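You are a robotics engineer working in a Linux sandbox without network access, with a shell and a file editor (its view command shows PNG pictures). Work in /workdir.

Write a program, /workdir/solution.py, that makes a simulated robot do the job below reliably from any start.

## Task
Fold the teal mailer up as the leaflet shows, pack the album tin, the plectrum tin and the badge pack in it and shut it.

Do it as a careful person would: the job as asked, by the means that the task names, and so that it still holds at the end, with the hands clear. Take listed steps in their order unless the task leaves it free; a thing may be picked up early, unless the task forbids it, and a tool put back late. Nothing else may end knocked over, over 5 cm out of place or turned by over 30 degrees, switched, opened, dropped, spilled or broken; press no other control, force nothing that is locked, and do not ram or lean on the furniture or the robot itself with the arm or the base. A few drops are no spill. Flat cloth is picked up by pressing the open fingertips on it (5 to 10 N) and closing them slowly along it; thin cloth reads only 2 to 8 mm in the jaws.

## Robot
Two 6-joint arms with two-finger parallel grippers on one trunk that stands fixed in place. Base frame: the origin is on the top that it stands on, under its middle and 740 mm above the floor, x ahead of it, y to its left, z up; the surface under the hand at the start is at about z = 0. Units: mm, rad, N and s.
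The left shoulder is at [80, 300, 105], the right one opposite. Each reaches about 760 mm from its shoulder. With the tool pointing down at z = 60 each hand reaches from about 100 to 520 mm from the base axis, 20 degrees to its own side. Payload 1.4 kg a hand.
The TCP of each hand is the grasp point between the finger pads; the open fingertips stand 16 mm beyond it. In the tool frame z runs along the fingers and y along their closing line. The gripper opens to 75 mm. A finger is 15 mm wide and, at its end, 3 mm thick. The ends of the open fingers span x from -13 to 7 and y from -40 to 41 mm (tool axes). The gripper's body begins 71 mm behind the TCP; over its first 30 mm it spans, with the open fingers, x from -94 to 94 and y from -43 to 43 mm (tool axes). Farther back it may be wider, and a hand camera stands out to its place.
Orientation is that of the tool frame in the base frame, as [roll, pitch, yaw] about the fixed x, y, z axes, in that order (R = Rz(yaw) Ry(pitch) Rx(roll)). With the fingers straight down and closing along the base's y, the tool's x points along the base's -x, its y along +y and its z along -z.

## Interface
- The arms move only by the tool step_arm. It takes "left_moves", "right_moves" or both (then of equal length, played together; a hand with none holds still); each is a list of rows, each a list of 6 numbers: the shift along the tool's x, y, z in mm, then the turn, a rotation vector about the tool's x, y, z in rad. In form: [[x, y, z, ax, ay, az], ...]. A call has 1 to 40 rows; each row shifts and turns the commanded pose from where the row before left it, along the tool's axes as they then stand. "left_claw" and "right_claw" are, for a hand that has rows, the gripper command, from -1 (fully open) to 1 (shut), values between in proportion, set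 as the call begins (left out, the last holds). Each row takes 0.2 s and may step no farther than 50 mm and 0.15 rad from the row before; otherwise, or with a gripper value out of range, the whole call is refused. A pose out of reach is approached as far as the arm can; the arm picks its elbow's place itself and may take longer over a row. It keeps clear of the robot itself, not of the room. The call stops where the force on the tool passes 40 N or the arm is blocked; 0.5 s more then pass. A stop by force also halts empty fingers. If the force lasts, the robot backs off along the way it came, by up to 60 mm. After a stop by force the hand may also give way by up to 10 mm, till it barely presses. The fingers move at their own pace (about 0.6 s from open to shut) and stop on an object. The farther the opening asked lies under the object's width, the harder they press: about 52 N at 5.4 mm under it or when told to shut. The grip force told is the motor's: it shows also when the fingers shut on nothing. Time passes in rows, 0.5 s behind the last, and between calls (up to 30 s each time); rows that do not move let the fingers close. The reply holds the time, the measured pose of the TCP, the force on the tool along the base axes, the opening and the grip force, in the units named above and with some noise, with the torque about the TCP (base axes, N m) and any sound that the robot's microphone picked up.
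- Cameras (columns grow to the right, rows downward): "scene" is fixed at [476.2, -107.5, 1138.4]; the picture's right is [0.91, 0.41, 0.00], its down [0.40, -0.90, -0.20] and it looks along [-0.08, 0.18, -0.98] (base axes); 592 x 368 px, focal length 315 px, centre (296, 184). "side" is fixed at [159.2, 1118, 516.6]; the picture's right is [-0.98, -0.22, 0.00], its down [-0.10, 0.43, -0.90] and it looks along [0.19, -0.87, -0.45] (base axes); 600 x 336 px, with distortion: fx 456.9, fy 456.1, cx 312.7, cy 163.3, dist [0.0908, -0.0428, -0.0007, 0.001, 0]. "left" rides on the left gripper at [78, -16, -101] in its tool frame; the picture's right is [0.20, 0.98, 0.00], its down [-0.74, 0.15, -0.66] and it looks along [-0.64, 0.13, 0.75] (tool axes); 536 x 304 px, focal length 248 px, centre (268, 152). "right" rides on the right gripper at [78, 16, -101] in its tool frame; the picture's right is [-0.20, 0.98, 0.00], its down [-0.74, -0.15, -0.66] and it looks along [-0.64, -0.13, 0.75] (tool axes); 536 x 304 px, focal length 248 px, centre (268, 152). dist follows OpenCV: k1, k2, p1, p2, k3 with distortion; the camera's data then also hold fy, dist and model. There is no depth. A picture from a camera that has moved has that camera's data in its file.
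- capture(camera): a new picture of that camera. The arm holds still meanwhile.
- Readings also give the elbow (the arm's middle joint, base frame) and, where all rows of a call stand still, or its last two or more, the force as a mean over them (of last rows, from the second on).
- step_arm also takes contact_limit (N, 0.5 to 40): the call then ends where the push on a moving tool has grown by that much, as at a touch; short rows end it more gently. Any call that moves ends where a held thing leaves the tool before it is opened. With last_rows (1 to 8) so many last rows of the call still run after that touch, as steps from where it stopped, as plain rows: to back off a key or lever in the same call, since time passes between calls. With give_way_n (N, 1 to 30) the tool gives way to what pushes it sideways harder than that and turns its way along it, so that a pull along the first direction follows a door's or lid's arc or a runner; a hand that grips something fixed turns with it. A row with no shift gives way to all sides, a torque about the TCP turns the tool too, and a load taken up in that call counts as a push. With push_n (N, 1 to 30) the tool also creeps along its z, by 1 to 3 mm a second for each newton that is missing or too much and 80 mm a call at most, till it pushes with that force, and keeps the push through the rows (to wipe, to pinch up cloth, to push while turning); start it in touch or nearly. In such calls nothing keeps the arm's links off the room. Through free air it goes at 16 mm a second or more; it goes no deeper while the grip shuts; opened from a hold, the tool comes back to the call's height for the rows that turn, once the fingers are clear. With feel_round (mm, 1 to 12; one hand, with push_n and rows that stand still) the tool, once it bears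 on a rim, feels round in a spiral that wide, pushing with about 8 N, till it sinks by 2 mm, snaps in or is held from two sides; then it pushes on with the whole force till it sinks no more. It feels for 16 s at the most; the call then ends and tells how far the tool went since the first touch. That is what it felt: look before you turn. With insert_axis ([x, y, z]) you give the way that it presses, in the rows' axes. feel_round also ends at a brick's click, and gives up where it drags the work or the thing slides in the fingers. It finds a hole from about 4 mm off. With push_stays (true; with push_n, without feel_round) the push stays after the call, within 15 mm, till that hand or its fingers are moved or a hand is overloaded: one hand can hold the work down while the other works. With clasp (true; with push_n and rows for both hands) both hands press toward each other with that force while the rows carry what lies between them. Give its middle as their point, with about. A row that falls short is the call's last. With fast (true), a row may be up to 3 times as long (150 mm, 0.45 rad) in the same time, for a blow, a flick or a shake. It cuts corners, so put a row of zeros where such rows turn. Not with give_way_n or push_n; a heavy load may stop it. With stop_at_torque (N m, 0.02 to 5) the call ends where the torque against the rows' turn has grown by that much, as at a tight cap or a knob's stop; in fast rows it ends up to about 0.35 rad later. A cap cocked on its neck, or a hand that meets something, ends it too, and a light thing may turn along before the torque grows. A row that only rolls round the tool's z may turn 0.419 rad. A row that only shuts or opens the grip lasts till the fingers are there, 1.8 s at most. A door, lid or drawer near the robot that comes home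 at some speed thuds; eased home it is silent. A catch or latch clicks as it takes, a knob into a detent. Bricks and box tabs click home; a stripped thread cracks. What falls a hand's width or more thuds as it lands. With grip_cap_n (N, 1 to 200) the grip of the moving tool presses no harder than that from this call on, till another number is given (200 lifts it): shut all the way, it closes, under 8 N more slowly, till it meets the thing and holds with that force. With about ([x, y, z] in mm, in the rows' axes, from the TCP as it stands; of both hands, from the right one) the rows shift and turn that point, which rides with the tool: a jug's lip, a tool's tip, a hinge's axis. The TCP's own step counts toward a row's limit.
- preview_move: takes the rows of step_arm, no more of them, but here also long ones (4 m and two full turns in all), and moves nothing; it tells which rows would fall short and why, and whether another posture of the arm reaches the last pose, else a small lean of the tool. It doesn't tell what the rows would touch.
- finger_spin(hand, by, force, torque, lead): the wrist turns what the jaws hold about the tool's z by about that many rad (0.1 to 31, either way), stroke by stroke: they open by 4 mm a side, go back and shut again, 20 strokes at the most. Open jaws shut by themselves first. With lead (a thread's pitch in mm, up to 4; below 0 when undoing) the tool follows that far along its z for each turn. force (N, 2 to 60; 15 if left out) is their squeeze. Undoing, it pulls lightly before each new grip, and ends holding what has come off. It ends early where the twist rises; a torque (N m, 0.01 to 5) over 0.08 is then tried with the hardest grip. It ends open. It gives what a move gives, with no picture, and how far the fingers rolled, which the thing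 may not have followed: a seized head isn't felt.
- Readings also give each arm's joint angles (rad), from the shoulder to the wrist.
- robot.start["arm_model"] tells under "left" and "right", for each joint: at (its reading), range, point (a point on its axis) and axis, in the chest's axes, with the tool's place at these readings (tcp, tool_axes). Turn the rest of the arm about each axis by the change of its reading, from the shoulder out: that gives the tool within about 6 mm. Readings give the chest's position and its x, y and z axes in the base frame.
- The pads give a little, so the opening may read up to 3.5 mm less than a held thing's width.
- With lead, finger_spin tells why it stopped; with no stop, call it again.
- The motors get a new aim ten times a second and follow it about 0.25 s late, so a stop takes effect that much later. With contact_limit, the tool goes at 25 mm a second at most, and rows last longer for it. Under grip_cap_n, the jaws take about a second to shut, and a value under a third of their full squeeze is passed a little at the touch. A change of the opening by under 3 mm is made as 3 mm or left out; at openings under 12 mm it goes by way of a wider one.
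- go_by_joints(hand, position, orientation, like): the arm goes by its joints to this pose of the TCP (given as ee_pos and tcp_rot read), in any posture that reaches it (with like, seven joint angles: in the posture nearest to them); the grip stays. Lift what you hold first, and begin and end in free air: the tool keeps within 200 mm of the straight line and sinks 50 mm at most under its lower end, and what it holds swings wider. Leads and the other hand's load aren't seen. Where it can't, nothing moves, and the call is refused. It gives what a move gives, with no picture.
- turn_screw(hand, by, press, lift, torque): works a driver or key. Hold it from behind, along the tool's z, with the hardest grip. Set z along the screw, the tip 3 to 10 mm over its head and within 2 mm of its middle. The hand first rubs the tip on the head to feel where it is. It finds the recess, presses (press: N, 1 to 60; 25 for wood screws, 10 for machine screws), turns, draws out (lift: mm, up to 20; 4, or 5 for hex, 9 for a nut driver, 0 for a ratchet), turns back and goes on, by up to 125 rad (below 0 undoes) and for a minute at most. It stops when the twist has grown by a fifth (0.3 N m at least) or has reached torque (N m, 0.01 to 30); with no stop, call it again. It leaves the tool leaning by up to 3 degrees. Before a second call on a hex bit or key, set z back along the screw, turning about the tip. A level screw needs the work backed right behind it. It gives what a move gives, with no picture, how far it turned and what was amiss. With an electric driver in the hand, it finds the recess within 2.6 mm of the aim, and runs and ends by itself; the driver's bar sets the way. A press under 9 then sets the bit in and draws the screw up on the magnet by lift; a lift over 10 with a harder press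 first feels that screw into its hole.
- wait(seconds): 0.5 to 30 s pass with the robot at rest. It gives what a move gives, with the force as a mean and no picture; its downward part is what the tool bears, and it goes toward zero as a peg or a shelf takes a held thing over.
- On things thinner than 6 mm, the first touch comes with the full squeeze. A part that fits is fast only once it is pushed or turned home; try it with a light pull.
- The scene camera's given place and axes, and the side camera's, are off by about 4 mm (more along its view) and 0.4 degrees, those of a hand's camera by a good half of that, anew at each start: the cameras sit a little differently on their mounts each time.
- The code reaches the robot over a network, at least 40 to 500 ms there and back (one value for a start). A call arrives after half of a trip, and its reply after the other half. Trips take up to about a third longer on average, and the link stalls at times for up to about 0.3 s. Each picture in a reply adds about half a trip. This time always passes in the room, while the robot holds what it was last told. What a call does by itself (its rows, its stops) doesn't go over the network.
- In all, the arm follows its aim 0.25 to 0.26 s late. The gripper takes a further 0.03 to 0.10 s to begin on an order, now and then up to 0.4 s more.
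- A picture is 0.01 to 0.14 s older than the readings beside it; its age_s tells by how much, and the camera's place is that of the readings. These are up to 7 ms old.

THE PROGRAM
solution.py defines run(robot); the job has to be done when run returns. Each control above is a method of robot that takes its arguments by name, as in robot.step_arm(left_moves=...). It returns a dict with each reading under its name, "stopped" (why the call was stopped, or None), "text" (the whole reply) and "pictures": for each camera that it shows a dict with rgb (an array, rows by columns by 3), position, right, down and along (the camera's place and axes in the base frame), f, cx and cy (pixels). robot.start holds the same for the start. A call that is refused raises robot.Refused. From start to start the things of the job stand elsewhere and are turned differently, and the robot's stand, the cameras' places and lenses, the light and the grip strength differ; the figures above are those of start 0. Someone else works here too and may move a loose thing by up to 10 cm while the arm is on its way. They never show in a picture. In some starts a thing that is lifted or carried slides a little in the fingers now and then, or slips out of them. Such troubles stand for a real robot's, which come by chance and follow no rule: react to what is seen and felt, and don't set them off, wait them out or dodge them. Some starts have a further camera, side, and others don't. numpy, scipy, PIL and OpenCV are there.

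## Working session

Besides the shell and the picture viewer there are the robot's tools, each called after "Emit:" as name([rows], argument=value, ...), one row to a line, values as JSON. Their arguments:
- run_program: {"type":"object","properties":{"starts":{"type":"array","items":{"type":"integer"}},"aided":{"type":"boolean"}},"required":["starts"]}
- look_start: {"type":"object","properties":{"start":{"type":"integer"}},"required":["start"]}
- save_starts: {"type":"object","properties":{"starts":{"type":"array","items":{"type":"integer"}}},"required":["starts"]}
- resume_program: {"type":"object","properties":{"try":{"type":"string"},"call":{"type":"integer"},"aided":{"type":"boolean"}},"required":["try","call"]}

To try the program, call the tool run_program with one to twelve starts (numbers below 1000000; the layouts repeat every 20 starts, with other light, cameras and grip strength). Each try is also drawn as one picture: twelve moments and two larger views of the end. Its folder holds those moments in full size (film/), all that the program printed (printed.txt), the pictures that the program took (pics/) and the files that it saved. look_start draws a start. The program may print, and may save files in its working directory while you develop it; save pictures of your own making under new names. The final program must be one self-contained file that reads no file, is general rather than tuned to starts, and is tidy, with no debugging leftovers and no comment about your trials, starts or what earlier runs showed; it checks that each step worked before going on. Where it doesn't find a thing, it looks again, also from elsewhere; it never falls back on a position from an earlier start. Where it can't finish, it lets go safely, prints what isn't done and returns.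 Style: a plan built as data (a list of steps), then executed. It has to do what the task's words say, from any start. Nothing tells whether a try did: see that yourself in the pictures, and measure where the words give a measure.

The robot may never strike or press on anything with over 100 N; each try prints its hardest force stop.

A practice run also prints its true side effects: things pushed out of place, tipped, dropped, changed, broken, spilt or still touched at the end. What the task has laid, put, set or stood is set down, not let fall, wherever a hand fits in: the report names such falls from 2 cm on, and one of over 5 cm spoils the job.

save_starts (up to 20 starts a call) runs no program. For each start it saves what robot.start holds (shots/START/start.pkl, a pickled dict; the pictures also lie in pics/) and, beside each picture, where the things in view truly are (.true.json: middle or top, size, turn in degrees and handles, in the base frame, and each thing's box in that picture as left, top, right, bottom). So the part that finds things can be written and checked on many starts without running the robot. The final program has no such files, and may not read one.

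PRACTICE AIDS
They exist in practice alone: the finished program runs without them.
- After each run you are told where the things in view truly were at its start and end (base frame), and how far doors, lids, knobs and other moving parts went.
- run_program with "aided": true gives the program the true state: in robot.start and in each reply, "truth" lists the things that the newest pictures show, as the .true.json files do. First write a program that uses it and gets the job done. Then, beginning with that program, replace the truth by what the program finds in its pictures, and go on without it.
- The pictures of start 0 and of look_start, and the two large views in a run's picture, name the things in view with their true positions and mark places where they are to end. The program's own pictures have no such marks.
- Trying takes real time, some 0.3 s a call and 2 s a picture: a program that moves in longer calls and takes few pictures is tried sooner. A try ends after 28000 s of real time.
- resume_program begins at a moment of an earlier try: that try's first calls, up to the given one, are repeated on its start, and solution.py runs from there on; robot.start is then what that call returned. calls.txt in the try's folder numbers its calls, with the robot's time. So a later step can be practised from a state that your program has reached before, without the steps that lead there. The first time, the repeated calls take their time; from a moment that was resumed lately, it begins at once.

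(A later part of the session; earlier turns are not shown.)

```bash
cd /workdir; sed -n 1,350p src/f_steps.py
```

```text
# ---------------------------------------------------------------- getting ready

HUB = vec(0, 52, 0)            # the middle of the flat mailer, in its own frame
SHELF = [vec(x, -420, THICK / 2) for x in (490, 385, 280, 520, 455, 420, 350, 315, 250)]
LEANS = (15, 25, 3, -10)       # of the hand that takes a thing up
TCP = np.zeros(3)


def require(condition, complaint):
    if not condition:
        raise Trouble(complaint)


def find_mailer(rig):
    for hand in HANDS:
        rig.go_home(hand)
    for out in (None, 215, 330):
        for hand in HANDS if out else ():
            rig.travel(hand, Aim(vec(out, -560 * SIDE[hand], 130), upright(180 - 55 * SIDE[hand], 15)))
        view = rig.picture('scene')
        rig.belief.search(view, 260, 180)
        if rig.belief.absorb([view], None):
            rig.items = {name: item for name in KINDS if (item := spot(view, name))}
            return
    raise Trouble('the mailer is not to be seen')


def calibrate(rig, pictures):
    """Each hand pictures the flat mailer from several sides, which shows how its readings are off."""
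    for hand in HANDS:
        fitted = 0
        for _ in range(pictures):
            origin, R = rig.frame()
            rig.vantage(hand, origin + R @ HUB + (*rig.dice.uniform(-90, 90, 2), 0), Belief.PARTS[hand], 45)
            rig.belief.loosen(0)
            fitted += rig.belief.absorb([rig.picture(hand)], None) or rig.glance(hand)
        rig.go_home(hand)
        require(fitted >= pictures - 1, f'the {hand} camera does not make out the mailer')


def survey(rig):
    """Looks for the table's far edge, where a wall may begin, unless the scene camera has shown it."""
    for y in (-250, -120):
        if rig.far is None:
            rig.travel('right', Aim(vec(440, y, 190), upright(180, 40)))
            rig.bound(rig.picture('right'))
    rig.far = rig.far or SHORT_TABLE


# ---------------------------------------------------------------- handling the three things

def locate(rig, name):
    """Finds a thing on the table: from above, else with the right hand's camera from one place after another."""
    for place in (None, (230, -400, 180), (400, -400, 180), (400, -180, 180), (250, -180, 180), (250, -230, -100),
                  (300, 0, 200)):
        if place:
            x, y, bearing = place
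            tall = max(abs(rig.angle('back')), abs(rig.angle('front'))) > 20
            rig.travel('right', Aim(vec(x, min(y, -260) if tall else y, 130), upright(bearing, 10)), OPEN)
        for camera in ('right', 'scene') if place else ('scene',):
            if item := spot(rig.picture(camera), name):
                rig.items[name] = item
                return item
    raise Trouble(f'the {name} is not to be seen')


def best_grasp(rig, item, leans):
    """The grasp across the thing that is best reached and leaves most room: (worth, aim, opening)."""
    opening, grasps = min(item.kind.width + 20, OPEN), []
    clearance, arm = rig.room('right', opening, without=item.name, table=False), rig.belief.arm('right')
    for camera, lean, shift in itertools.product((item.yaw, item.yaw + 180), leans, (0, -14, 14)):
        aim = Aim(item.centre + rz(camera) @ vec(-shift - lean / 5, 0, -4), upright(camera, lean))
        q, miss = arm.posture(aim.place - aim.axes @ TIP, aim.axes)
        above, miss_above = arm.solve(aim.place - aim.axes @ TIP + 70 * Z, aim.axes, q)
        worth = min(clearance(q), clearance(above), 6) + 60 * min(arm.margin(q), arm.margin(above), .15) - miss - miss_above
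        grasps.append((worth - abs(shift) / 8 - abs(lean - leans[0]) / 15, aim, opening))
    return max(grasps, key=lambda grasp: grasp[0])


def raised(aim, height):
    return aim._replace(place=aim.place + height * Z)


def draw_near(rig, item):
    """Hooks the fingertips behind a thing that lies out of reach and draws it toward the arm."""
    base = rig.hands['right'].arm.base
    way = unit((item.centre - base) * (1, 1, 0))
    behind_it = ((item.corners() - base) @ way).max() + 22
    bearing = np.degrees(np.arctan2(way[1], way[0]))
    axes = leaning(way, np.clip((behind_it - 440) / 4.7, 15, 46), bearing + 90)
    rig.travel('right', Aim(base + way * behind_it + 50 * Z, axes), 0)
    rig.move('right', [Aim(base + way * far + height * Z, axes) for far, height in (
        (behind_it, 4), (behind_it - 130, 4), (behind_it - 110, 60))])


def take_aim(rig, name, leans):
    """Brings the open hand over a thing on the table, and looks at it closely. Returns the grasp and its opening."""
    hand, item = rig.hands['right'], locate(rig, name)
    for _ in range(6):
        worth, aim, _ = best_grasp(rig, item, leans)
        if worth < 2 and apart(item.centre, hand.arm.base) > 400:
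            draw_near(rig, item)
            item = locate(rig, name)
            continue
        rig.travel('right', raised(aim, 70), OPEN)
        view, before = rig.picture('right'), item
        rig.items |= {other: seen for other in KINDS if other not in rig.packed and (seen := spot(view, other))}
        item = rig.items[name] if rig.items[name] is not before else locate(rig, name)
        _, aim, opening = best_grasp(rig, item, leans)
        axes = rig.belief.arm('right').pose(hand.q)[1]
        if apart(rig.tip('right'), aim.place + 70 * Z) < 30 and np.linalg.norm(rotvec(axes.T @ aim.axes)) < .35:
            return aim, opening
    raise Trouble(f'the {name} does not stay put')


def holds(rig, name):
    return -6 < rig.width('right') - KINDS[name].width < 3


def pick(rig, name, leans):
    """Takes a thing off the table. Returns its centre and axes in the tool frame."""
    hand = rig.hands['right']
    for _ in range(3):
        aim, opening = take_aim(rig, name, leans)
        rig.move('right', [raised(aim, 40), aim], opening=opening)
        if rig.tip('right')[2] < aim.place[2] + 6:
            rig.grip('right', 0)
            if holds(rig, name):
                break
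            rig.grip('right', opening)
        rig.move('right', [raised(aim, 70)])
    else:
        raise Trouble(f'the {name} does not get between the fingers')
    item, (p, R) = rig.items.pop(name), rig.belief.arm('right').pose(hand.read_joints(rig.readings))
    centre, axes = (item.centre - p) @ R * (1, 0, 1), R.T @ rz(np.degrees(np.arctan2(aim.axes[1, 0], aim.axes[0, 0])))
    balls = [(*(centre + axes @ (x * (item.kind.length - 16), y * (item.kind.width - 16), 0)), 10)
             for x in np.linspace(-.5, .5, 5) for y in (-.5, 0, .5)]
    hand.item, hand.opening = (name, np.array(balls)), item.kind.width
    rig.move('right', [raised(aim, 50)])
    return centre, axes


def still_held(rig):
    name = rig.hands['right'].item[0]
    require(holds(rig, name), f'the {name} slipped out of the fingers')


def release(rig):
    still_held(rig)
    name = rig.hands['right'].item[0]
    rig.grip('right', KINDS[name].width + 12)
    rig.hands['right'].item = None


def lay_aside(rig, name):
    centre, axes = pick(rig, name, LEANS)
    clearance = rig.room('right', KINDS[name].width + 12)
    for place in SHELF:
        aim = Aim(place + Z, rz(180) @ axes.T, centre)
        q, miss = rig.posture('right', raised(aim, 45))
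        others = Solids([item.slab() for item in rig.items.values()] + rig.fixtures)
        outline = Item(name, place, 0).corners()
        if miss < 1 and clearance(q) > 12 and others.distance(np.linspace(outline, outline[::-1], 5).reshape(-1, 3)).min() > 15:
            break
    else:
        raise Trouble(f'there is no free place for the {name}')
    rig.travel('right', raised(aim, 45))
    still_held(rig)
    rig.move('right', [raised(aim, 12), aim], step=12)
    release(rig)
    rig.move('right', [raised(aim, 60)], step=25)
    rig.items[name] = spot(rig.picture('right'), name) or locate(rig, name)


def clear_table(rig):
    """Lays the things in a row at the right, where the mailer won't sweep."""
    for name in KINDS:
        locate(rig, name)
    for _ in range(len(KINDS) + 3):
        astray = [item for item in rig.items.values() if item.centre[1] > SHELF[0][1] + 25]
        if not astray:
            return
        lay_aside(rig, max(astray, key=lambda item: best_grasp(rig, item, LEANS)[0]).name)
    raise Trouble('the things are still in the way')


def pack(rig, name):
    """Sets a thing down in the middle of the box, on those that are in it already."""
    rests_at = CARD + THICK * len(rig.packed)
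    rig.inspect('right', slip=1)
    centre, axes = pick(rig, name, (25,))

    def aim(y, z):
        return rig.at((0, y, z), rz(-90) @ axes.T, centre)
    rig.approach('right', None, (0, -32, 120), rz(-90) @ axes.T, centre)
    still_held(rig)
    rig.move('right', [aim(-8, 95), aim(1, 70), aim(2, rests_at + 22), aim(2, rests_at + THICK / 2)], step=12)
    release(rig)
    rig.move('right', [aim(1, 70), aim(-8, 95), aim(-40, 120)])
    rig.packed.append(name)


# ---------------------------------------------------------------- sliding the flat mailer

# Pairs of places on the flat mailer's outline for two fingertips, each as (x, y, and the way out of it), after
# how unsure the hold is: inner corners cage the mailer, plain edges hold it by friction.
CLASPS = [(doubt, [(vec(s * x, y, 0), unit([s * out_x, out_y, 0])) for x, y, out_x, out_y in pair[::order]])
          for doubt, *pair in ((0, (148, 59, 1, 1), (-148, -59, -1, -1)), (0, (81, 241, .8, .6), (-148, -59, -1, -1)),
                               (60, (50, 313, 0, 1), (50, -131.5, 0, -1)), (60, (249, 10, 1, 0), (-249, 10, -1, 0)))
          for s in (1, -1) for order in (1, -1)]


def workplace(rig):
    """Where the middle of the flat mailer can turn clear of the trunk, the leaflet and the wall."""
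    return vec(min(342, rig.far - 250), -55, 0)


def course(rig, point, turn):
    """The way of a point of the mailer as it goes to the workplace with this turn."""
    origin, R = rig.frame()
    hub, goal = origin + R @ HUB, workplace(rig)
    shares = np.linspace(0, 1, max(3, int(abs(turn) / 5), int(apart(hub, goal) / 12)) + 1)
    return np.array([hub + (goal - hub) * f + rz(turn * f) @ R @ (point - HUB) for f in shares])


def attitude(rig, hand, way, pushing):
    """How awkward it is to push along a way on the table, and the hand's axes for it. The hand leans out when far,
    and so that the fingers' slanted side does not ride up on the card; if need be it turns its camera aside."""
    arm, clearance = rig.belief.arm(hand), rig.room(hand, 0, table=False)
    reach, middle = apart(way, arm.base), unit((way[len(way) // 2] - arm.base) * (1, 1, 0))
    lean = min(14 + 13 * middle @ unit(pushing[len(way) // 2]), np.interp(reach.min(), [160, 280], [2, 27]))
    best = np.inf, None
    for aside in (0, 35, -35, 70, -70):
        cost = abs(aside) / 7 + max(reach.max() - 450, 0) / 2
        if cost < best[0]:
            camera = np.degrees(np.arctan2(middle[1], middle[0])) + 180 + SIDE[hand] * aside
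            axes = leaning(middle, max(lean, (reach.max() - 395) / 4.5), camera)
            found = [arm.posture(place - axes @ TIP, axes) for place in way[[0, len(way) // 2, -1]]]
            cost += max(10 * miss + 10 * max(14 - clearance(q), 0) + 500 * max(.2 - arm.margin(q), 0) for q, miss in found)
            best = min(best, (cost, axes), key=lambda choice: choice[0])
    return best


def plan_stroke(rig, turns):
    """The clasp, the turn and the hands' axes that gain most for the least strain."""
    best = np.inf, None
    for turn, (doubt, clasp) in itertools.product(sorted(turns, key=abs, reverse=True), CLASPS):
        ways = [course(rig, corner + 20 * out, turn) for corner, out in clasp]
        cost, axes = doubt - abs(turn) + 2 * max(110 - (ways[0] - ways[1])[:, 1].min(), 0), {}
        for hand, way, other in zip(HANDS, ways, ways[::-1]):
            if cost < min(best[0], 300):
                strain, axes[hand] = attitude(rig, hand, way, other - way)
                cost += strain
        if cost < min(best[0], 300):
            best = cost, (clasp, turn, axes)
    require(best[1], 'the hands cannot get at the mailer')
    return best[1]


def stroke(rig, clasp, turn, axes):
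    """Cages the mailer between two fingertips that bear lightly on the table, and slides it."""
    origin, R = rig.frame()
    outside, inside = ({hand: course(rig, corner + gap * out, turn) for hand, (corner, out) in zip(HANDS, clasp)}
                       for gap in (24, 6))
    for hand in HANDS:
        rig.travel(hand, Aim(outside[hand][0] + 35 * Z, axes[hand]), 0)
    rig.inspect('left', slip=1)
    require(apart(rig.frame()[0], origin) < 8, 'the mailer was moved')

    def both(aims, **options):
        rig.move_both({hand: [Aim(place, axes[hand], TIP, push) for place, push in aims(hand)] for hand in HANDS}, **options)

    def caging(hand):
        """Places on the table, with the push that presses, squeezes and overcomes the tip's friction."""
        way, steps = inside[hand] + table[hand], np.diff(inside[hand], axis=0, prepend=inside[hand][:1])
        return [(place, 4 * unit(gap) + 3 * step / max(np.linalg.norm(step), 4) - 4 * Z)
                for place, gap, step in zip(way, inside[OTHER[hand]] - inside[hand], steps)]
    both(lambda hand: [(outside[hand][0] + height * Z, TCP) for height in (8, -6)], step=12)
    table = {hand: (rig.tip(hand)[2] - .5) * Z for hand in HANDS}
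    both(lambda hand: [(inside[hand][0] + table[hand], -3 * Z), caging(hand)[0]], step=8)
    both(lambda hand: caging(hand)[1:], step=40, rest=1)
    both(lambda hand: [(outside[hand][-1] + table[hand] + height * Z, TCP) for height in (2, 50)], step=15)
    rig.belief.lay(workplace(rig) - rz(turn) @ R @ HUB, rig.belief.mean[5] + turn, 10)
    rig.belief.search(rig.picture('scene'), 90, 36)
    rig.inspect('right')


def slide(rig):
    """Brings the flat mailer to the workplace, its lid to the left."""
    for _ in range(10):
        origin, R = rig.frame()
        turn, way = wrap(-rig.belief.mean[5]), apart(origin + R @ HUB, workplace(rig))
        if abs(turn) < 6 and way < 15:
            return
        turns = {0} if way > 50 else {turn / np.ceil(max(abs(turn), 1) / most) for most in (62, 46, 31, 20)}
        stroke(rig, *plan_stroke(rig, turns))
    raise Trouble('the mailer does not follow the fingers')


# ---------------------------------------------------------------- front and back wall

def let_go(rig, hand):
    """Lifts a hand off the card that it holds down or pinches."""
    own = rig.hands[hand]
    if own.pinch or own.load.any():
        if own.pinch:
            rig.grip(hand, 49)
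        own.pinch = None
        place, axes = rig.belief.arm(hand).pose(own.q)
        rig.move(hand, [Aim(place + height * Z, axes, TCP) for height in (3, 60)])


def hold_down(rig, hand, place, axes, force):
    let_go(rig, hand)
    rig.approach(hand, 0, (*place, 40), axes)
    rig.move(hand, [rig.at((*place, 5), axes), rig.at((*place, 3), axes, push=-force * Z)], step=10, lead=False)


def pry(rig, hand, crease, x, tilt):
    """Presses a fingertip on the edge of a flat flap and takes it up by friction, till its crease takes a set."""
    panel, force = PANELS[crease], 13
    hinge, away = panel.crease + x * X, panel.away
    edge = hinge + away * panel.length

    def go(place, push=TCP, share=0, step=10):
        rig.move(hand, [rig.at(place, leaning(-away, tilt - 4 * share, 180), push=push)], step, lead=False)
    rig.approach(hand, 0, edge + 15 * away + 35 * Z, leaning(-away, tilt, 180))
    go(edge + 15 * away - 3 * Z, -5 * Z)
    table = rig.tip(hand)[2] * Z
    go(edge + 3 * away + table, -force * away - 6 * Z)
    go(edge + 3 * away + table + 3 * Z, -force * away + Z, step=3)
    for angle in (8, 14, 20, 26, 33, 42, 50):
        along, up = away * cs(angle)[0] + Z * cs(angle)[1], Z * cs(angle)[0] - away * cs(angle)[1]
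        go(hinge + along * panel.length + 3 * away + table, up * (1.5 + .08 * angle) - force * along, angle / 40, 4)
        if apart(rig.local(rig.tip(hand)), hinge) < panel.length - 17:
            break
    height = rig.tip(hand)[2] + 3
    go(edge + 22 * away + height * Z, step=15)
    rig.belief.expect({crease: 12})
    rig.inspect(hand, {crease: (-2, 30)})


def start_crease(rig, hand, crease, x):
    for tilt in (-3, 2, -7, -3):
        if rig.angle(crease) < 8.5:
            pry(rig, hand, crease, x, tilt)
    require(rig.angle(crease) >= 8.5, f'the edge of the {crease} does not come up')
```

```bash
cd /workdir; sed -n 350,700p src/f_steps.py; cat dev.py L V P tmp/st.py
```

```text
def lift_tuck(rig):
    """Raises the far edge of the tuck flap a little, so that a finger can get under the lid."""
    if rig.angle('tuck') < 8.5:
        hold_down(rig, 'right', (0, 196), leaning(Y, 35, -170), 17)
        start_crease(rig, 'left', 'tuck', 0)
        let_go(rig, 'right')


def behind(rig, crease, x, axes, angle, radius, force):
    """The fingertip behind a wall that stands at this angle, pushing it on."""
    panel = PANELS[crease]
    along, up = panel.away * cs(angle)[0] + Z * cs(angle)[1], Z * cs(angle)[0] - panel.away * cs(angle)[1]
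    return rig.at(panel.crease + x * X + 1.5 * Z + along * radius - 4 * up, axes, push=up * force)


def fold_front(rig):
    """Folds the front wall well past upright, since it springs back."""
    hold_down(rig, 'left', (-25, 28), leaning(-Y, 25, 170), 19)
    start_crease(rig, 'right', 'front', -25)
    axes = leaning(Y, 45, 180)
    for force in (19, 23, 26):
        rig.approach('right', 0, (-25, -155, 25), axes)
        rig.move('right', [rig.at((-25, -145, 4), axes), rig.at((-25, -119, 4), axes)], step=10)
        arc = [behind(rig, 'front', -25, axes, angle, 58, 4) for angle in (25, 40, 55, 70, 85, 100, 115, 130, 140)]
        rig.move('right', arc, lead=False)
        rig.move('right', [behind(rig, 'front', -25, axes, *press) for press in ((150, 58, 10), (160, 58, force))], 6, lead=False)
        rig.move('right', [rig.at((-25, y, z), axes) for y, z in ((-30, 45), (-70, 75), (-125, 105))])
        rig.belief.expect({'front': 80})
        rig.inspect('right', {'front': (0, 105), 'left front ear': (-45, 10), 'right front ear': (-45, 10)})
        if rig.angle('front') > 72:
            return let_go(rig, 'left')
        start_crease(rig, 'right', 'front', -25)
    raise Trouble('the front wall does not stay up')


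def fold_back(rig):
    """Carries lid and back wall over on one finger, and presses the crease till the wall stays upright.
    The finger goes in under the lid first and slides outward as it rises, so that only the wall's crease gives."""
    if rig.angle('back') < 8:
        lift_tuck(rig)
    hold_down(rig, 'right', (-160, 15), leaning(X, 25, -90), 18)
    axes = leaning(-Y, 50, 180)

    def push(steps, step):
        rig.move('left', [behind(rig, 'back', -55, axes, *each) for each in steps], step, lead=False)
    for force in (27, 30, 32):
        if rig.angle('back') < 50:
            rig.approach('left', 0, (-55, 340, 35), axes)
            rig.move('left', [rig.at((-55, y, z), axes) for y, z in ((330, 4), (295, 4), (232, 9))], step=12)
            push([(angle, 170 + angle / 8, 1.3) for angle in (8, 16, 25, 35, 45, 55, 65, 80, 100)], 20)
            push([(angle, radius, 240 / radius) for angle, radius in ((95, 150), (92, 100), (90, 60))], 20)
        else:
            rig.approach('left', 0, (-55, 150, 55), axes)
        push([(angle, 58, 4) for angle in (90, 105, 120, 130, 140)], 15)
        push([(150, 58, 12), (155, 58, 20), (150, 58, 8), (155, 58, 20), (158, 58, force - 4)], 8)
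        push([(155, 58, 10), (160, 58, force - 4), (162, 58, force)], 8)
        rig.move('left', [rig.at((-55, y, z), axes) for y, z in ((30, 42), (75, 62), (160, 85))])
        rig.belief.expect({'back': 90, 'left back ear': -25, 'right back ear': -25})
        rig.inspect('left', {'back': (0, 108), 'lid': (-15, 100), 'left back ear': (-55, 10), 'right back ear': (-55, 10)})
        if rig.angle('back') > 88:
            return let_go(rig, 'right')
    raise Trouble('the back wall does not stay upright')


# ---------------------------------------------------------------- holding the box by its front wall

def pinch_front(rig, hand, x, camera, forward):
    let_go(rig, hand)

    def grasp(radius):
        angle = rig.angle('front')
        return (x, -59 - radius * cs(angle)[0], 1.5 + radius * cs(angle)[1]), rx(90 - angle) @ upright(camera, forward), TCP
    rig.approach(hand, 49, *grasp(118))
    rig.move(hand, [rig.at(*grasp(100)), rig.at(*grasp(58))])
    rig.grip(hand, 0)
    require(1 < rig.width(hand) < 8, 'the front wall is not between the fingers')
    rig.hands[hand].pinch = (x, camera)
    rig.belief.loosen(3)


def hold_front(rig, hand):
    """Has this hand, and only this one, hold the front wall at its own side."""
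    let_go(rig, OTHER[hand])
    grasp = (55 * SIDE[hand], 90 - 90 * SIDE[hand])
    if rig.hands[hand].pinch != grasp:
        pinch_front(rig, hand, *grasp, 30)


def swing(rig, hand, point, axis, angle):
    """Turns the hand about an axis given in the mailer's frame."""
    place, axes = rig.belief.arm(hand).pose(rig.hands[hand].q)
    pivot = rig.at(point, np.eye(3))
    turn = turned(pivot.axes @ axis * np.radians(angle))
    rig.move(hand, [Aim(pivot.place + turn @ (place - pivot.place), turn @ axes, TCP)], step=6, rest=1)


def carry(rig, hand, goal, yaw):
    """Drags the box by its front wall."""
    rig.go_home(OTHER[hand])
    (origin, _), turn = rig.frame(), wrap(yaw - rig.belief.mean[5])
    place, axes = rig.belief.arm(hand).pose(rig.hands[hand].q)
    aims = [Aim(origin + (goal - origin) * f + rz(turn * f) @ (place - origin) + 2 * Z, rz(turn * f) @ axes, TCP)
            for f in np.linspace(0, 1, max(2, int(abs(turn) / 6), int(apart(goal, origin) / 15)) + 1)]
    rig.move(hand, aims + [raised(aims[-1], -2)], step=30, rest=1)
    rig.belief.lay(goal, yaw, 6)
    rig.inspect(OTHER[hand], {'front': (55, 100), 'back': (60, 105)})


def turn_box(rig):
    """Turns the box so that its front is toward the robot and a hand can work at each side, clear of the leaflet."""
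    goal = vec(318, np.interp(rig.far, [600, 680], [-42, 0]), 0)
    for _ in range(4):
        yaw = wrap(rig.belief.mean[5])
        if abs(yaw + 90) < 5 and apart(rig.frame()[0], goal) < 12:
            return
        if yaw > -40:
            pinch_front(rig, 'right', -20, 180, 10)
            carry(rig, 'right', vec(320, -30, 0), -55)
        else:
            hold_front(rig, 'right')
            carry(rig, 'right', goal, -90)
    raise Trouble('the box does not turn with the hand')


# ---------------------------------------------------------------- ears and side walls

# Fingertip paths at the right side (x, y, z, down, back, roll); they are mirrored for the left.
EAR_PATHS = {
    'back ear': ([(185, 115, 65, 40, 12, -20), (122, 105, 26, 40, 12, -20), (133, 52, 24, 40, 12, -20),
                  (120, 29, 24, 40, 12, -20), (95, 22, 27, 40, 24, -20), (73, 33, 29, 40, 36, -20),
                  (62, 47, 28, 40, 36, -20), (58, 57, 26, 40, 36, -20), (56, 64, 25, 40, 36, -20)],
                 [(62, 25, 45, 40, 36, -20), (80, 10, 95, 40, 30, -20), (150, 0, 110, 40, 20, -20)]),
    'front ear': ([(160, -112, 70, 40, -15, 80), (122, -102, 40, 40, -15, 80), (133, -54, 36, 40, -15, 80),
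                   (120, -31, 36, 40, -15, 80), (95, -22, 37, 40, -15, 80), (73, -28, 37, 40, -15, 80),
                   (62, -41, 36, 40, -24, 80), (58, -52, 36, 40, -24, 80), (56, -60, 36, 40, -24, 80)],
                  [(62, -25, 50, 40, -20, 80), (80, -10, 100, 40, -15, 80), (150, 0, 110, 40, -15, 80)])}


def sweep_finger(rig, hand, path):
    there, back = ([((SIDE[hand] * x, y, z), inward(hand, *angles)) for x, y, z, *angles in leg] for leg in path)
    rig.approach(hand, 0, *there[0])
    rig.move(hand, [rig.at(*pose) for pose in there], step=12, rest=1)
    rig.move(hand, [rig.at(*pose) for pose in back])


def fold_ear(rig, hand, ear):
    """Sweeps an ear round until it lies against its own wall; it springs back to about a right angle."""
    crease = f'{hand} {ear}'
    for _ in range(3):
        if rig.angle(crease) < 72:
            hold_front(rig, OTHER[hand])
            sweep_finger(rig, hand, EAR_PATHS[ear])
            rig.belief.expect({crease: 83})
            rig.inspect(hand, {'back': (55, 105), crease: (-50, 110)})
    require(rig.angle(crease) >= 72, f'the {crease} does not stay in')


def square_up(rig, hand):
    """Sets front and back wall just short of upright: the side wall has to pass over their ears, but between
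    the two of them and in front of the wing."""
    holder, best = OTHER[hand], 86.5
    hold_front(rig, holder)
    for _ in range(6):
        rig.inspect(hand, {'front': (60, 100), 'back': (55, 105)})
        if abs(rig.angle('front') - best) > 2.5:
            swing(rig, holder, (0, -59, 1.5), X, rig.angle('front') - best)
            rig.belief.expect({'front': best})
        elif abs(rig.angle('back') - best) > 2.7:
            nudge_back(rig, hand, best)
        else:
            return


def nudge_back(rig, hand, angle):
    """Tilts the back wall to this angle by pushing on the wing, from behind or from the front."""
    def wing_at(back):
        return rig.belief.mailer().folded({'back': back}).frames[hand + ' wing']
    before, after = (rig.local(R @ (SIDE[hand] * 128, 198, 0) + t) for R, t in map(wing_at, (rig.angle('back'), angle)))
    way, slant = (1, 10) if angle > rig.angle('back') else (-1, 35)
    start, end = before[1] + 26 * way, after[1] + 6 * way
    sweep_finger(rig, hand, ([(190, start, before[2], 35, slant + 10 * (way > 0), 0), (130, start, before[2], 35, slant + 10 * (way > 0), 0),
                              (128, end, after[2], 35, slant, 0)],
                             [(x, end + 28 * way, after[2], 35, slant, 0) for x in (128, 200)]))
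    rig.belief.expect({'back': angle})


def roll_wall(rig, hand):
    """Raises a side wall and rolls it over the ears and down inside, with the open hand astride it."""
    side, holder = SIDE[hand], OTHER[hand]

    def pose(x, z, tilt, opening=0, forward=10, push=(0, 0)):
        """For the outer fingertip."""
        return (side * x, -12, z), ry(side * tilt) @ upright(-90, forward), (0, side * opening / 2, 16), (side * push[0], 0, push[1])

    def go(poses, step=12, **options):
        rig.move(hand, [rig.at(*each) for each in poses], step, **options)

    def under(angle):
        return 98.3 + 128 * cs(angle)[0] + 4 * cs(angle)[1], 1.5 + 128 * cs(angle)[1] - 4 * cs(angle)[0]

    def over(angle):
        return 95 - 52 * cs(angle)[1] + 4 * cs(angle)[0], 74.5 + 52 * cs(angle)[0] + 4 * cs(angle)[1]
    rig.approach(hand, 0, *pose(275, 45, 55))
    go([pose(272, 12, 55)])
    swing(rig, holder, (-side * 98, 0, 0), Y, -side * 7)
    go([pose(228, 12, 55), pose(*under(12), 55)])
    swing(rig, holder, (-side * 98, 0, 0), Y, side * 7)
    go([pose(*under(angle), 55) for angle in (22, 35)])
    go([pose(*under(35), 55, OPEN)], opening=OPEN)
    go([pose(*under(angle), 45, OPEN) for angle in (50, 65, 80, 90, 98)], 14)
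    go([pose(*over(angle), tilt, OPEN, 28, -2 * np.array(cs(angle))) for angle, tilt in ((30, 38), (50, 28), (70, 18), (90, 8))])
    go([pose(x, z, 0, OPEN, 28, (1, -3)) for x, z in ((44, 65), (45, 52), (49, 38), (56, 25))], 10)


def latch(rig, hand):
    """Pinches the rolled wall flat, then draws it down with a light grip until both tabs click into the floor."""
    def go(z, force=0, step=10, **options):
        rig.move(hand, [rig.at((SIDE[hand] * 95, -12, z), upright(-90, 28), push=-force * Z)], step, **options)
    rig.clicks = 0
    for cap in (200, 35, 35):
        go(32, opening=0, cap=cap, rest=4)
        rig.grip(hand, 15)
        if rig.clicks < 2:
            rig.grip(hand, 0, cap=8, rows=6)
        for force in (16, 24, 28):
            if rig.clicks < 2:
                go(27, force, 5, rest=1, lead=False)
        go(30)
        if rig.clicks >= 2:
            break
    rig.grip(hand, 38, rows=4)
    go(105, step=20)


def fold_side(rig, hand):
    for ear in EAR_PATHS:
        fold_ear(rig, hand, ear)
    square_up(rig, hand)
    roll_wall(rig, hand)
    latch(rig, hand)
    latched = {f'{hand} outer': 90, f'{hand} top': 80, f'{hand} inner': 99, f'{hand} front ear': 90, f'{hand} back ear': 90}
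    rig.belief.expect(latched, 1)
    if rig.clicks < 2:
        rig.inspect(hand, {f'{hand} outer': (0, 100), f'{hand} top': (0, 95), f'{hand} inner': (0, 105)})
        raise Trouble(f'the tabs of the {hand} wall did not click')
    rig.belief.fast += latched
    rig.inspect(hand)
    let_go(rig, OTHER[hand])


# ---------------------------------------------------------------- the lid

def on_lid(rig, lean, place, axes, point=TIP, push=TCP):
    """An aim given for the lid standing upright, as it is when the lid leans that far forward."""
    back = rig.angle('back')
    hinge = vec(0, 60.5 + 72.8 * cs(back)[0], 1.5 + 72.8 * cs(back)[1])
    return rig.at(hinge + rx(lean) @ (vec(*place) - (0, 60.5, 74.3)), rx(lean) @ axes, point, push)


def fold_left_wing(rig):
    """Folds the left wing flat on the lid with the open hand, and keeps the two pinched as a handle."""
    hold_front(rig, 'right')
    axes, z = inward('left', 20, 0, 90), 130
    finger = (0, -OPEN / 2 * np.sign(axes[1, 1]), 16)

    def at_wing(angle, radius=48):
        return rig.at((-87 - radius * cs(angle)[0], 64 - radius * cs(angle)[1], z), axes, finger)
    rig.approach('left', OPEN, (-178, 95, z), inward('left', 28, 15, 90), finger)
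    rig.move('left', [at_wing(-28, 52)] + [at_wing(angle) for angle in (0, 20, 45, 70, 90, 110, 125, 135)], step=14)
    rig.move('left', [on_lid(rig, 0, (-58, 61, z), axes)], step=30, opening=0, rest=4)
    rig.hands['left'].pinch = 'wing'
    rig.belief.expect({'left wing': 172, 'lid': 90 - rig.angle('back')})
    let_go(rig, 'right')


def fold_right_wing(rig):
    """Pushes the right wing in and holds it there while the left hand lowers the lid far enough to catch it."""
    def at_wing(angle, lean=0, radius=46):
        place = (87 + radius * cs(angle)[0] + 4 * cs(angle)[1], 64 - radius * cs(angle)[1] + 4 * cs(angle)[0], 134)
        return on_lid(rig, lean, place, rx(-lean) @ inward('right', 30, np.interp(angle, [-25, 90], [0, 15]), 70))

    def handle(lean):
        return on_lid(rig, lean, (-58, 61, 130), inward('left', 20, 0, 90))
    rig.approach('right', 0, (178, 92, 134), inward('right', 30, 15, 70))
    rig.move('right', [at_wing(-28, 0, 52)] + [at_wing(angle) for angle in (0, 20, 45, 70, 90, 112)], step=14)
    leans = range(5, 41, 5)
    rig.move_both({'left': [handle(lean) for lean in leans], 'right': [at_wing(112, lean) for lean in leans]}, step=25)
    last = at_wing(112, 40)
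    rig.move_both({'left': [handle(45)], 'right': [last._replace(place=last.place + rig.frame()[1] @ (70, -10, 25))]}, step=20)
    rig.belief.expect({'right wing': 90, 'lid': 135 - rig.angle('back')})
    rig.inspect('right', {'lid': (20, 65), 'tuck': (-5, 100), 'right wing': (-10, 115)})


def tuck_in(rig):
    """Bends the tuck flap under between the right hand's fingers, and leads it down behind the front wall."""
    def on_tuck(bend, lean, radius):
        return on_lid(rig, lean, (25, 60.5 - radius * cs(bend)[1] + 2 * cs(bend)[0],
                                  189.3 + radius * cs(bend)[0] + 2 * cs(bend)[1]), np.eye(3)).place

    def on_top(lean, radius, x=25):
        return on_lid(rig, lean, (x, 62.5, 189.3 - radius), np.eye(3)).place
    R = rig.frame()[1]
    finger = vec(0, -OPEN / 2 * np.sign(upright(0)[1, 1]), 16)

    def pushing(bend, lean, force=4.5):
        slope = lean + bend
        axes = rx(np.interp(slope, [50, 125], [15, 0])) @ upright(0, np.interp(slope, [50, 125], [45, 35]))
        return Aim(on_tuck(bend, lean, 54), R @ axes, finger, R @ vec(0, -cs(slope)[0], -cs(slope)[1]) * force)

    def astride(bend, lean, force):
        low, high = on_tuck(bend, lean, 48), on_top(lean, 48)
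        _, y, z = (high - low) @ R
        return Aim((low + high) / 2, R @ rx(np.degrees(np.arctan2(z, y))) @ upright(0, 35), TIP, -force * Z)
    lean = rig.angle('lid') + rig.angle('back') - 90
    rig.travel('right', rig.at((25, -48, 222), rx(15) @ upright(0, 48), finger), OPEN)
    rig.move('right', [pushing(-5, lean, 0)] + [pushing(bend, lean) for bend in (10, 30, 50, 65, 82)], step=14)
    for bend in (90, 100, 112, 124):
        rig.move('right', [astride(bend, lean, 3)], 8, opening=apart(on_tuck(bend, lean, 48), on_top(lean, 48)), rest=1)
    place, axes = rig.belief.arm('left').pose(rig.hands['left'].q)
    rig.move('left', [Aim(place + R @ rx(lean) @ (0, 4, 0), axes, TCP)], opening=24, rest=3)
    rig.move('left', [Aim(place + R @ rx(lean) @ (-60, 4, 20), axes, TCP)])
    rig.hands['left'].pinch = None
    rig.belief.expect({'left wing': 90, 'tuck': 118})
    presser = inward('left', 50, 25, 90)
    rig.travel('left', rig.at((-130, -20, 160), presser))
    rig.move('right', [astride(124, lean, 4) for lean in (50, 55, 60, 65)], step=8)
    rig.move('left', [Aim(on_top(45, 30, -55), R @ presser), Aim(on_top(66, 30, -55), R @ presser, TIP, -4 * Z)])
    last = astride(124, 65, 0)
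    rig.move('right', [last], opening=OPEN, rest=3)
    rig.move('right', [last._replace(place=last.place + R @ (20, -22, 50))], step=30)
    rig.belief.expect({'lid': 70, 'tuck': 100})
    rig.go_home('right')
    rig.move('left', [Aim(on_top(lean, 30, -55), R @ presser, TIP, -force * Z)
                      for lean, force in ((72, 4), (80, 5), (88, 6), (90, 12), (90, 18))], step=8, rest=1)
    rig.move('left', [Aim(on_top(90, 30, -55), R @ presser), rig.at((-55, -30, 110), presser), rig.at((-150, -40, 160), presser)], 10)
    rig.belief.expect({'lid': 90, 'tuck': 90, 'left wing': 90, 'right wing': 90}, 3)
    rig.inspect('left', {'lid': (20, 95)})
    require(rig.angle('lid') + rig.angle('back') > 175, 'the lid does not stay shut')


def clear_hands(rig):
    for hand in HANDS:
        let_go(rig, hand)
        rig.go_home(hand)
"""dev harness: logs truth beside belief, saves state at step starts, resumes."""
import os
os.environ['OMP_NUM_THREADS']=os.environ['OPENBLAS_NUM_THREADS']='1'
import sys,glob,time,traceback,inspect as _insp
import core
from dbg import *
cv2.setNumThreads(1)
try:
    import threadpoolctl; threadpoolctl.threadpool_limits(1)
except Exception: pass
class Spy:
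    def __init__(s,robot): s.r=robot; s.start=robot.start; s.n=0; s.true=None; s.T={}; s.t=robot.start['t']; s.f=open('log.txt','a',buffering=1); s.rig=None; s.Refused=robot.Refused; s.lastang={}; s.take(robot.start)
    def take(s,r):
        s.t=r.get('t',s.t)
        if 'truth' in r:
            s.true=true_mailer(r['truth'],s.true); s.T.update({t['name']:t for t in r['truth']})
    def log(s,*a): print(s.n,*a,file=s.f)
    def angs(s,changed=True):
        if s.true is None: return ''
        A={k:round(v) for k,v in s.true.angles.items()}; o=' '.join(f'{SHORT[k]}={v}' for k,v in A.items() if (abs(v-s.lastang.get(k,0))>=2 if changed else abs(v)>1))
        pose=(*s.true.place.round(),round(s.true.yaw))
        if not changed or np.abs(np.subtract(pose,s.lastang.get('pose',(0,0,0,0)))).max()>=2: o+=' @%d,%d,%d,%d'%pose; s.lastang['pose']=pose
        s.lastang.update({k:v for k,v in A.items() if abs(v-s.lastang.get(k,0))>=2}); return o
    def where(s):
        return '>'.join(f.function for f in _insp.stack(0)[::-1] if f.filename.endswith('core.py') and f.function not in ('perform','play','move','go','both','move_both','journey','push','<lambda>','glance','picture'))
    def step_arm(s,**k):
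        r=s.r.step_arm(**k); s.n+=1; s.take(r); rig=s.rig; o=''
        for h in HANDS:
            if h+'_moves' in k:
                H=rig.hands[h]; A=rig.belief.arm(h); p,R=A.pose(H.read_joints(r)); p1,R1=A.pose(H.q); M=rig.frame()[1]
                f=lambda v:','.join('%.0f'%x for x in v)
                o+=f" {h[0]}[{f(rig.local(p+R@TIP))}] e[{f((p+R@TIP-p1-R1@TIP)@M)}] F[{f(np.array(r[h+'_wrist_force'])@M)}]"+(f" w{r[h+'_gripper_width']:.1f}" if h+'_claw' in k else '')
        g=cmd_gap(rig)
        if g<15: o+=' GAP%.0f'%g
        o+=near(rig,{h:len(k[h+'_moves']) for h in HANDS if h+'_moves' in k})
        ex=[l for l in r['text'].split('\n') if not l.startswith(('t:','left_','right_','chest','left joints','right joints'))]
        s.log(s.where().split('>',1)[-1][-34:],o,s.angs(),*ex); return r
    def capture(s,**k):
        r=s.r.capture(**k); s.n+=1; s.take(r); return r
    def __getattr__(s,n):
        def f(**k): r=getattr(s.r,n)(**k); s.n+=1; s.take(r); return r
        return f
_absorb=Belief.absorb; SPY=None
def absorb(self,views,watch):
    pre=(self.mean.copy(),self.cov.copy()); t0=time.process_time(); ok=_absorb(self,views,watch); s=SPY; m=self.mailer(); o=''
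    if s.true is not None:
        o='d[%.0f,%.0f,%.1f]'%(*(m.place-s.true.place)[:2],wrap(m.yaw-s.true.yaw))
        o+=''.join(f" {SHORT[k]}:{m.angles[k]:.0f}/{s.true.angles[k]:.0f}"+('(%d,%d/%d%s)'%(*(self.tally@SWUNG[:,CREASES.index(k)]).ravel()[[0,2,3]],'' if self.sure_of(k) else '?') if k in (watch or {}) else '') for k in CREASES if k in (watch or {}) or abs(m.angles[k]-s.true.angles[k])>5)
    s.log('  LOOK' if ok else '  MISFIT',views[0].name,o,*['~'+SHORT[k] for k in self.misfits()])
    os.makedirs('looks',exist_ok=True)
    with open(f'looks/{s.n}.pkl','wb') as f: pickle.dump(dict(views=[{k:v for k,v in x.__dict__.items() if k not in ('excess','teal','covered')} for x in views],watch=watch,pre=pre,post=self.mean.copy(),true=s.true,arms=self.arms,ok=ok),f)
    return ok
Belief.absorb=absorb
def go(robot,src=None,until=None,plan=None,tries=1):
    global SPY
    core.TRIES=tries
    spy=SPY=Spy(robot); first=0; plan=plan or core.PLAN; saves=[]
    if robot.start['t']>0:
        cands=[x for r in ([src] if isinstance(src,str) else src) for f in glob.glob(f'/workdir/runs/{r}*/states.pkl') for x in pickle.load(open(f,'rb'))]
        x=min(cands,key=lambda x:abs(x['t']-robot.start['t'])+np.abs(np.subtract(x['rig']['readings']['left_joint angles'],robot.start['left_joint angles'])).sum()*10)
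        rig=Rig.__new__(Rig); rig.__dict__.update(x['rig']); rig.robot=spy; spy.n=x['n']; spy.true=x['true']; spy.T=x['T']; first=[p[0] for p in plan].index(x['what'])
    else: rig=Rig(spy)
    spy.rig=rig; summary=[]
    core.print=lambda *a:(spy.log('!!',*a),summary.append('!%d %s'%(spy.n,' '.join(map(str,a)).split(': ',1)[-1])))
    try:
        for step in plan[first:]:
            spy.n+=0
            saves.append(copy.deepcopy(dict(what=step[0],n=spy.n,t=spy.t,true=spy.true,T=spy.T,rig={k:(v if k!='readings' else {a:b for a,b in v.items() if a!='pictures'}) for k,v in rig.__dict__.items() if k!='robot'})))
            pickle.dump(saves,open('states.pkl','wb'))
            spy.log('##',step[0],'t=%.0f'%spy.t,spy.angs(False),*(['far',rig.far] if 'aside' in step[0] else []),time.strftime('%H:%M'))
            if step[0]==until: break
            if not perform(rig,*step): summary.append('FAILED '+step[0]); break
    except Exception:
        spy.log(traceback.format_exc()); summary.append(traceback.format_exc()[-420:])
    spy.log('## END t=%.0f cpu=%.0f'%(spy.t,time.process_time()),spy.angs(False))
    print('\n'.join(x[:110] if x[0]=='!' else x for x in summary[-4:])); print(spy.n,spy.angs(False))
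def explain(rig,hand,q,opening=None):
    arm,own=rig.belief.arm(hand),rig.hands[hand].balls(opening); c,r=arm.balls(q,own); o,orr=rig.balls(OTHER[hand]); n=len(own)
    D={k:(Solids([s]).distance(c)-r).min() for k,s in [*zip(PANELS,rig.belief.mailer().slabs),*((k,i.slab()) for k,i in rig.items.items()),*zip(('pole','wall','behind','leaflet','leaflet2'),rig.fixtures)]}
    D.update(table=(c[:,2]-r).min(),other=(cdist(c,o)-r[:,None]-orr).min()-5,upper=(cdist(c[:n],c[n:n+4])-r[:n,None]-r[n:n+4]).min(),column=(apart(c[:n],arm.base+45*Z)-r[:n]-60).min())
    return {k:round(v) for k,v in sorted(D.items(),key=lambda x:x[1])[:2]}
def cmd_gap(rig):
    B=[]
    for h in HANDS:
        H=rig.hands[h]; B.append(H.arm.balls(H.arm.solve(*H.command,H.q)[0],hand_balls(h,H.opening)))
    return (cdist(B[0][0],B[1][0])-B[0][1][:,None]-B[1][1]).min()
def part(i,n): return ('fin' if i<n-19 else 'palm' if i<n-7 else 'wrist' if i<n-3 else 'cam') if i<n else 'upper' if i<n+5 else 'fore' if i<n+10 else 'J%d'%(i-n-6)
def near(rig,moved):
    best={}; n=len(hand_balls('left',0))
    for j in range(1,max(moved.values())+1):
        B={h:rig.belief.arm(h).balls(rig.hands[h].trail[-j] if h in moved and len(rig.hands[h].trail)>=j else rig.hands[h].q,hand_balls(h,rig.hands[h].opening)) for h in HANDS}
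        def note(k,D,f):
            i=np.unravel_index(D.argmin(),D.shape)
            if D[i]<best.get(k,(10,))[0]: best[k]=(D[i],f(*i))
        note('o',cdist(B['left'][0],B['right'][0])-B['left'][1][:,None]-B['right'][1],lambda a,b:'l%s-r%s'%(part(a,n),part(b,n)))
        for h in moved:
            c,r=B[h]; note(h+'s',cdist(c[:n],c[n:n+4])-r[:n,None]-r[n:n+4],lambda a,b:h[0]+part(a,n)+'-own')
            for name,f in zip(('pole','wall','behind','leaf','leaf'),rig.fixtures): note(h+name,Solids([f]).distance(c)-r,lambda a:h[0]+part(a,n)+'-'+name)
            note(h+'tab',c[n-19:,2]-r[n-19:],lambda a:h[0]+part(a+n-19,n)+'-table')
    return ''.join(' NEAR:%s%.0f'%(w,d) for d,w in best.values())
_journey=Rig.journey
def journey(rig,hand,goal,opening=None):
    e=explain(rig,hand,goal,opening)
    if min(e.values())<8: SPY.log('   TIGHT',hand,e,rig.belief.arm(hand).pose(goal)[0].round())
    return _journey(rig,hand,goal,opening)
Rig.journey=journey

_stroke=core.stroke
def stroke(rig,clasp,turn,axes):
    SPY.log('   STROKE',[c[:2].tolist() for c,o in clasp],round(turn),[core.course(rig,c,turn)[[0,-1],:2].round().tolist() for c,o in clasp])
    return _stroke(rig,clasp,turn,axes)
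core.stroke=stroke
#!/bin/bash
# L run[_startN] [from-call] [to-call] : compact log
f=$(ls -d /workdir/runs/$1 /workdir/runs/$1_* 2>/dev/null|head -1)/log.txt
awk -v a=${2:-0} -v b=${3:-99999} '($1+0>=a && $1+0<=b) || $1+0==0 && a==0' $f | grep -vE "${SKIP:-vantage  |go_home>travel}" | sed -E 's/[a-z_>]*>([a-z_]+>[a-z_]+) /\1 /; s/-0([],])/0\1/g' | cut -c1-${W:-230}
#!/usr/bin/env python
"""V run n [n..]: overlays of looks -> tmp/v.png"""
import sys,glob; sys.path.insert(0,'/workdir')
from dbg import *
def views(d):
    out=[]
    for x in d['views']:
        v=View.__new__(View); v.__dict__.update(x); r,g,b=cv2.split(cv2.GaussianBlur(v.rgb.astype(np.float32),(0,0),.6)); v.excess=g-r-np.maximum(b-1.15*g,0)*1.5; v.teal=v.excess/(g+r+12); v.covered=None; out.append(v)
    return out
if __name__=='__main__':
    run=(glob.glob(f'/workdir/runs/{sys.argv[1]}')+glob.glob(f'/workdir/runs/{sys.argv[1]}_*'))[0]; ims=[]
    for n in sys.argv[2:]:
        d=pickle.load(open(f'{run}/looks/{n}.pkl','rb')); B=Belief(d['arms']); m=B.mailer(d['post'])
        for v in views(d):
            if v.name=='scene':
                c=v.project(m.place)[0].astype(int); im=overlay(v,m,3); x,y=np.clip(c[0]-90,0,v.size[0]-180)*3,np.clip(c[1]-70,0,v.size[1]-120)*3; ims.append(im[y:y+360,x:x+540])
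            else: ims.append(cv2.resize(overlay(v,m,2),None,fx=.6,fy=.6,interpolation=cv2.INTER_AREA))
    save(grid(ims,2),'/workdir/tmp/v.png')
#!/usr/bin/env python
"""P run glob.. : pictures of a run -> tmp/v.png"""
import sys,glob; sys.path.insert(0,'/workdir')
from dbg import *
run=(glob.glob(f'/workdir/runs/{sys.argv[1]}')+glob.glob(f'/workdir/runs/{sys.argv[1]}_*'))[0]; ims=[]
for g in sys.argv[2:]:
    for f in sorted(glob.glob(f'{run}/pics/*{g}*.png')+glob.glob(f'{run}/pics/*{g}*.jpg')):
        im=cv2.imread(f)[...,::-1].copy(); cv2.putText(im,f.split('/')[-1][:-4],(4,14),0,.5,(255,255,0),1); ims.append(im)
save(grid(ims,2 if len(ims)<=6 else 3),'/workdir/tmp/v.png')
import sys,glob; sys.path.insert(0,'/workdir')
from dbg import *
def state(run,what):
    x=[x for x in pickle.load(open((glob.glob(f'/workdir/runs/{run}/states.pkl')+glob.glob(f'/workdir/runs/{run}_*/states.pkl'))[0],'rb')) if x['what'].startswith(what)][-1]
    rig=Rig.__new__(Rig); rig.__dict__.update(x['rig']); return rig,x['true']
```

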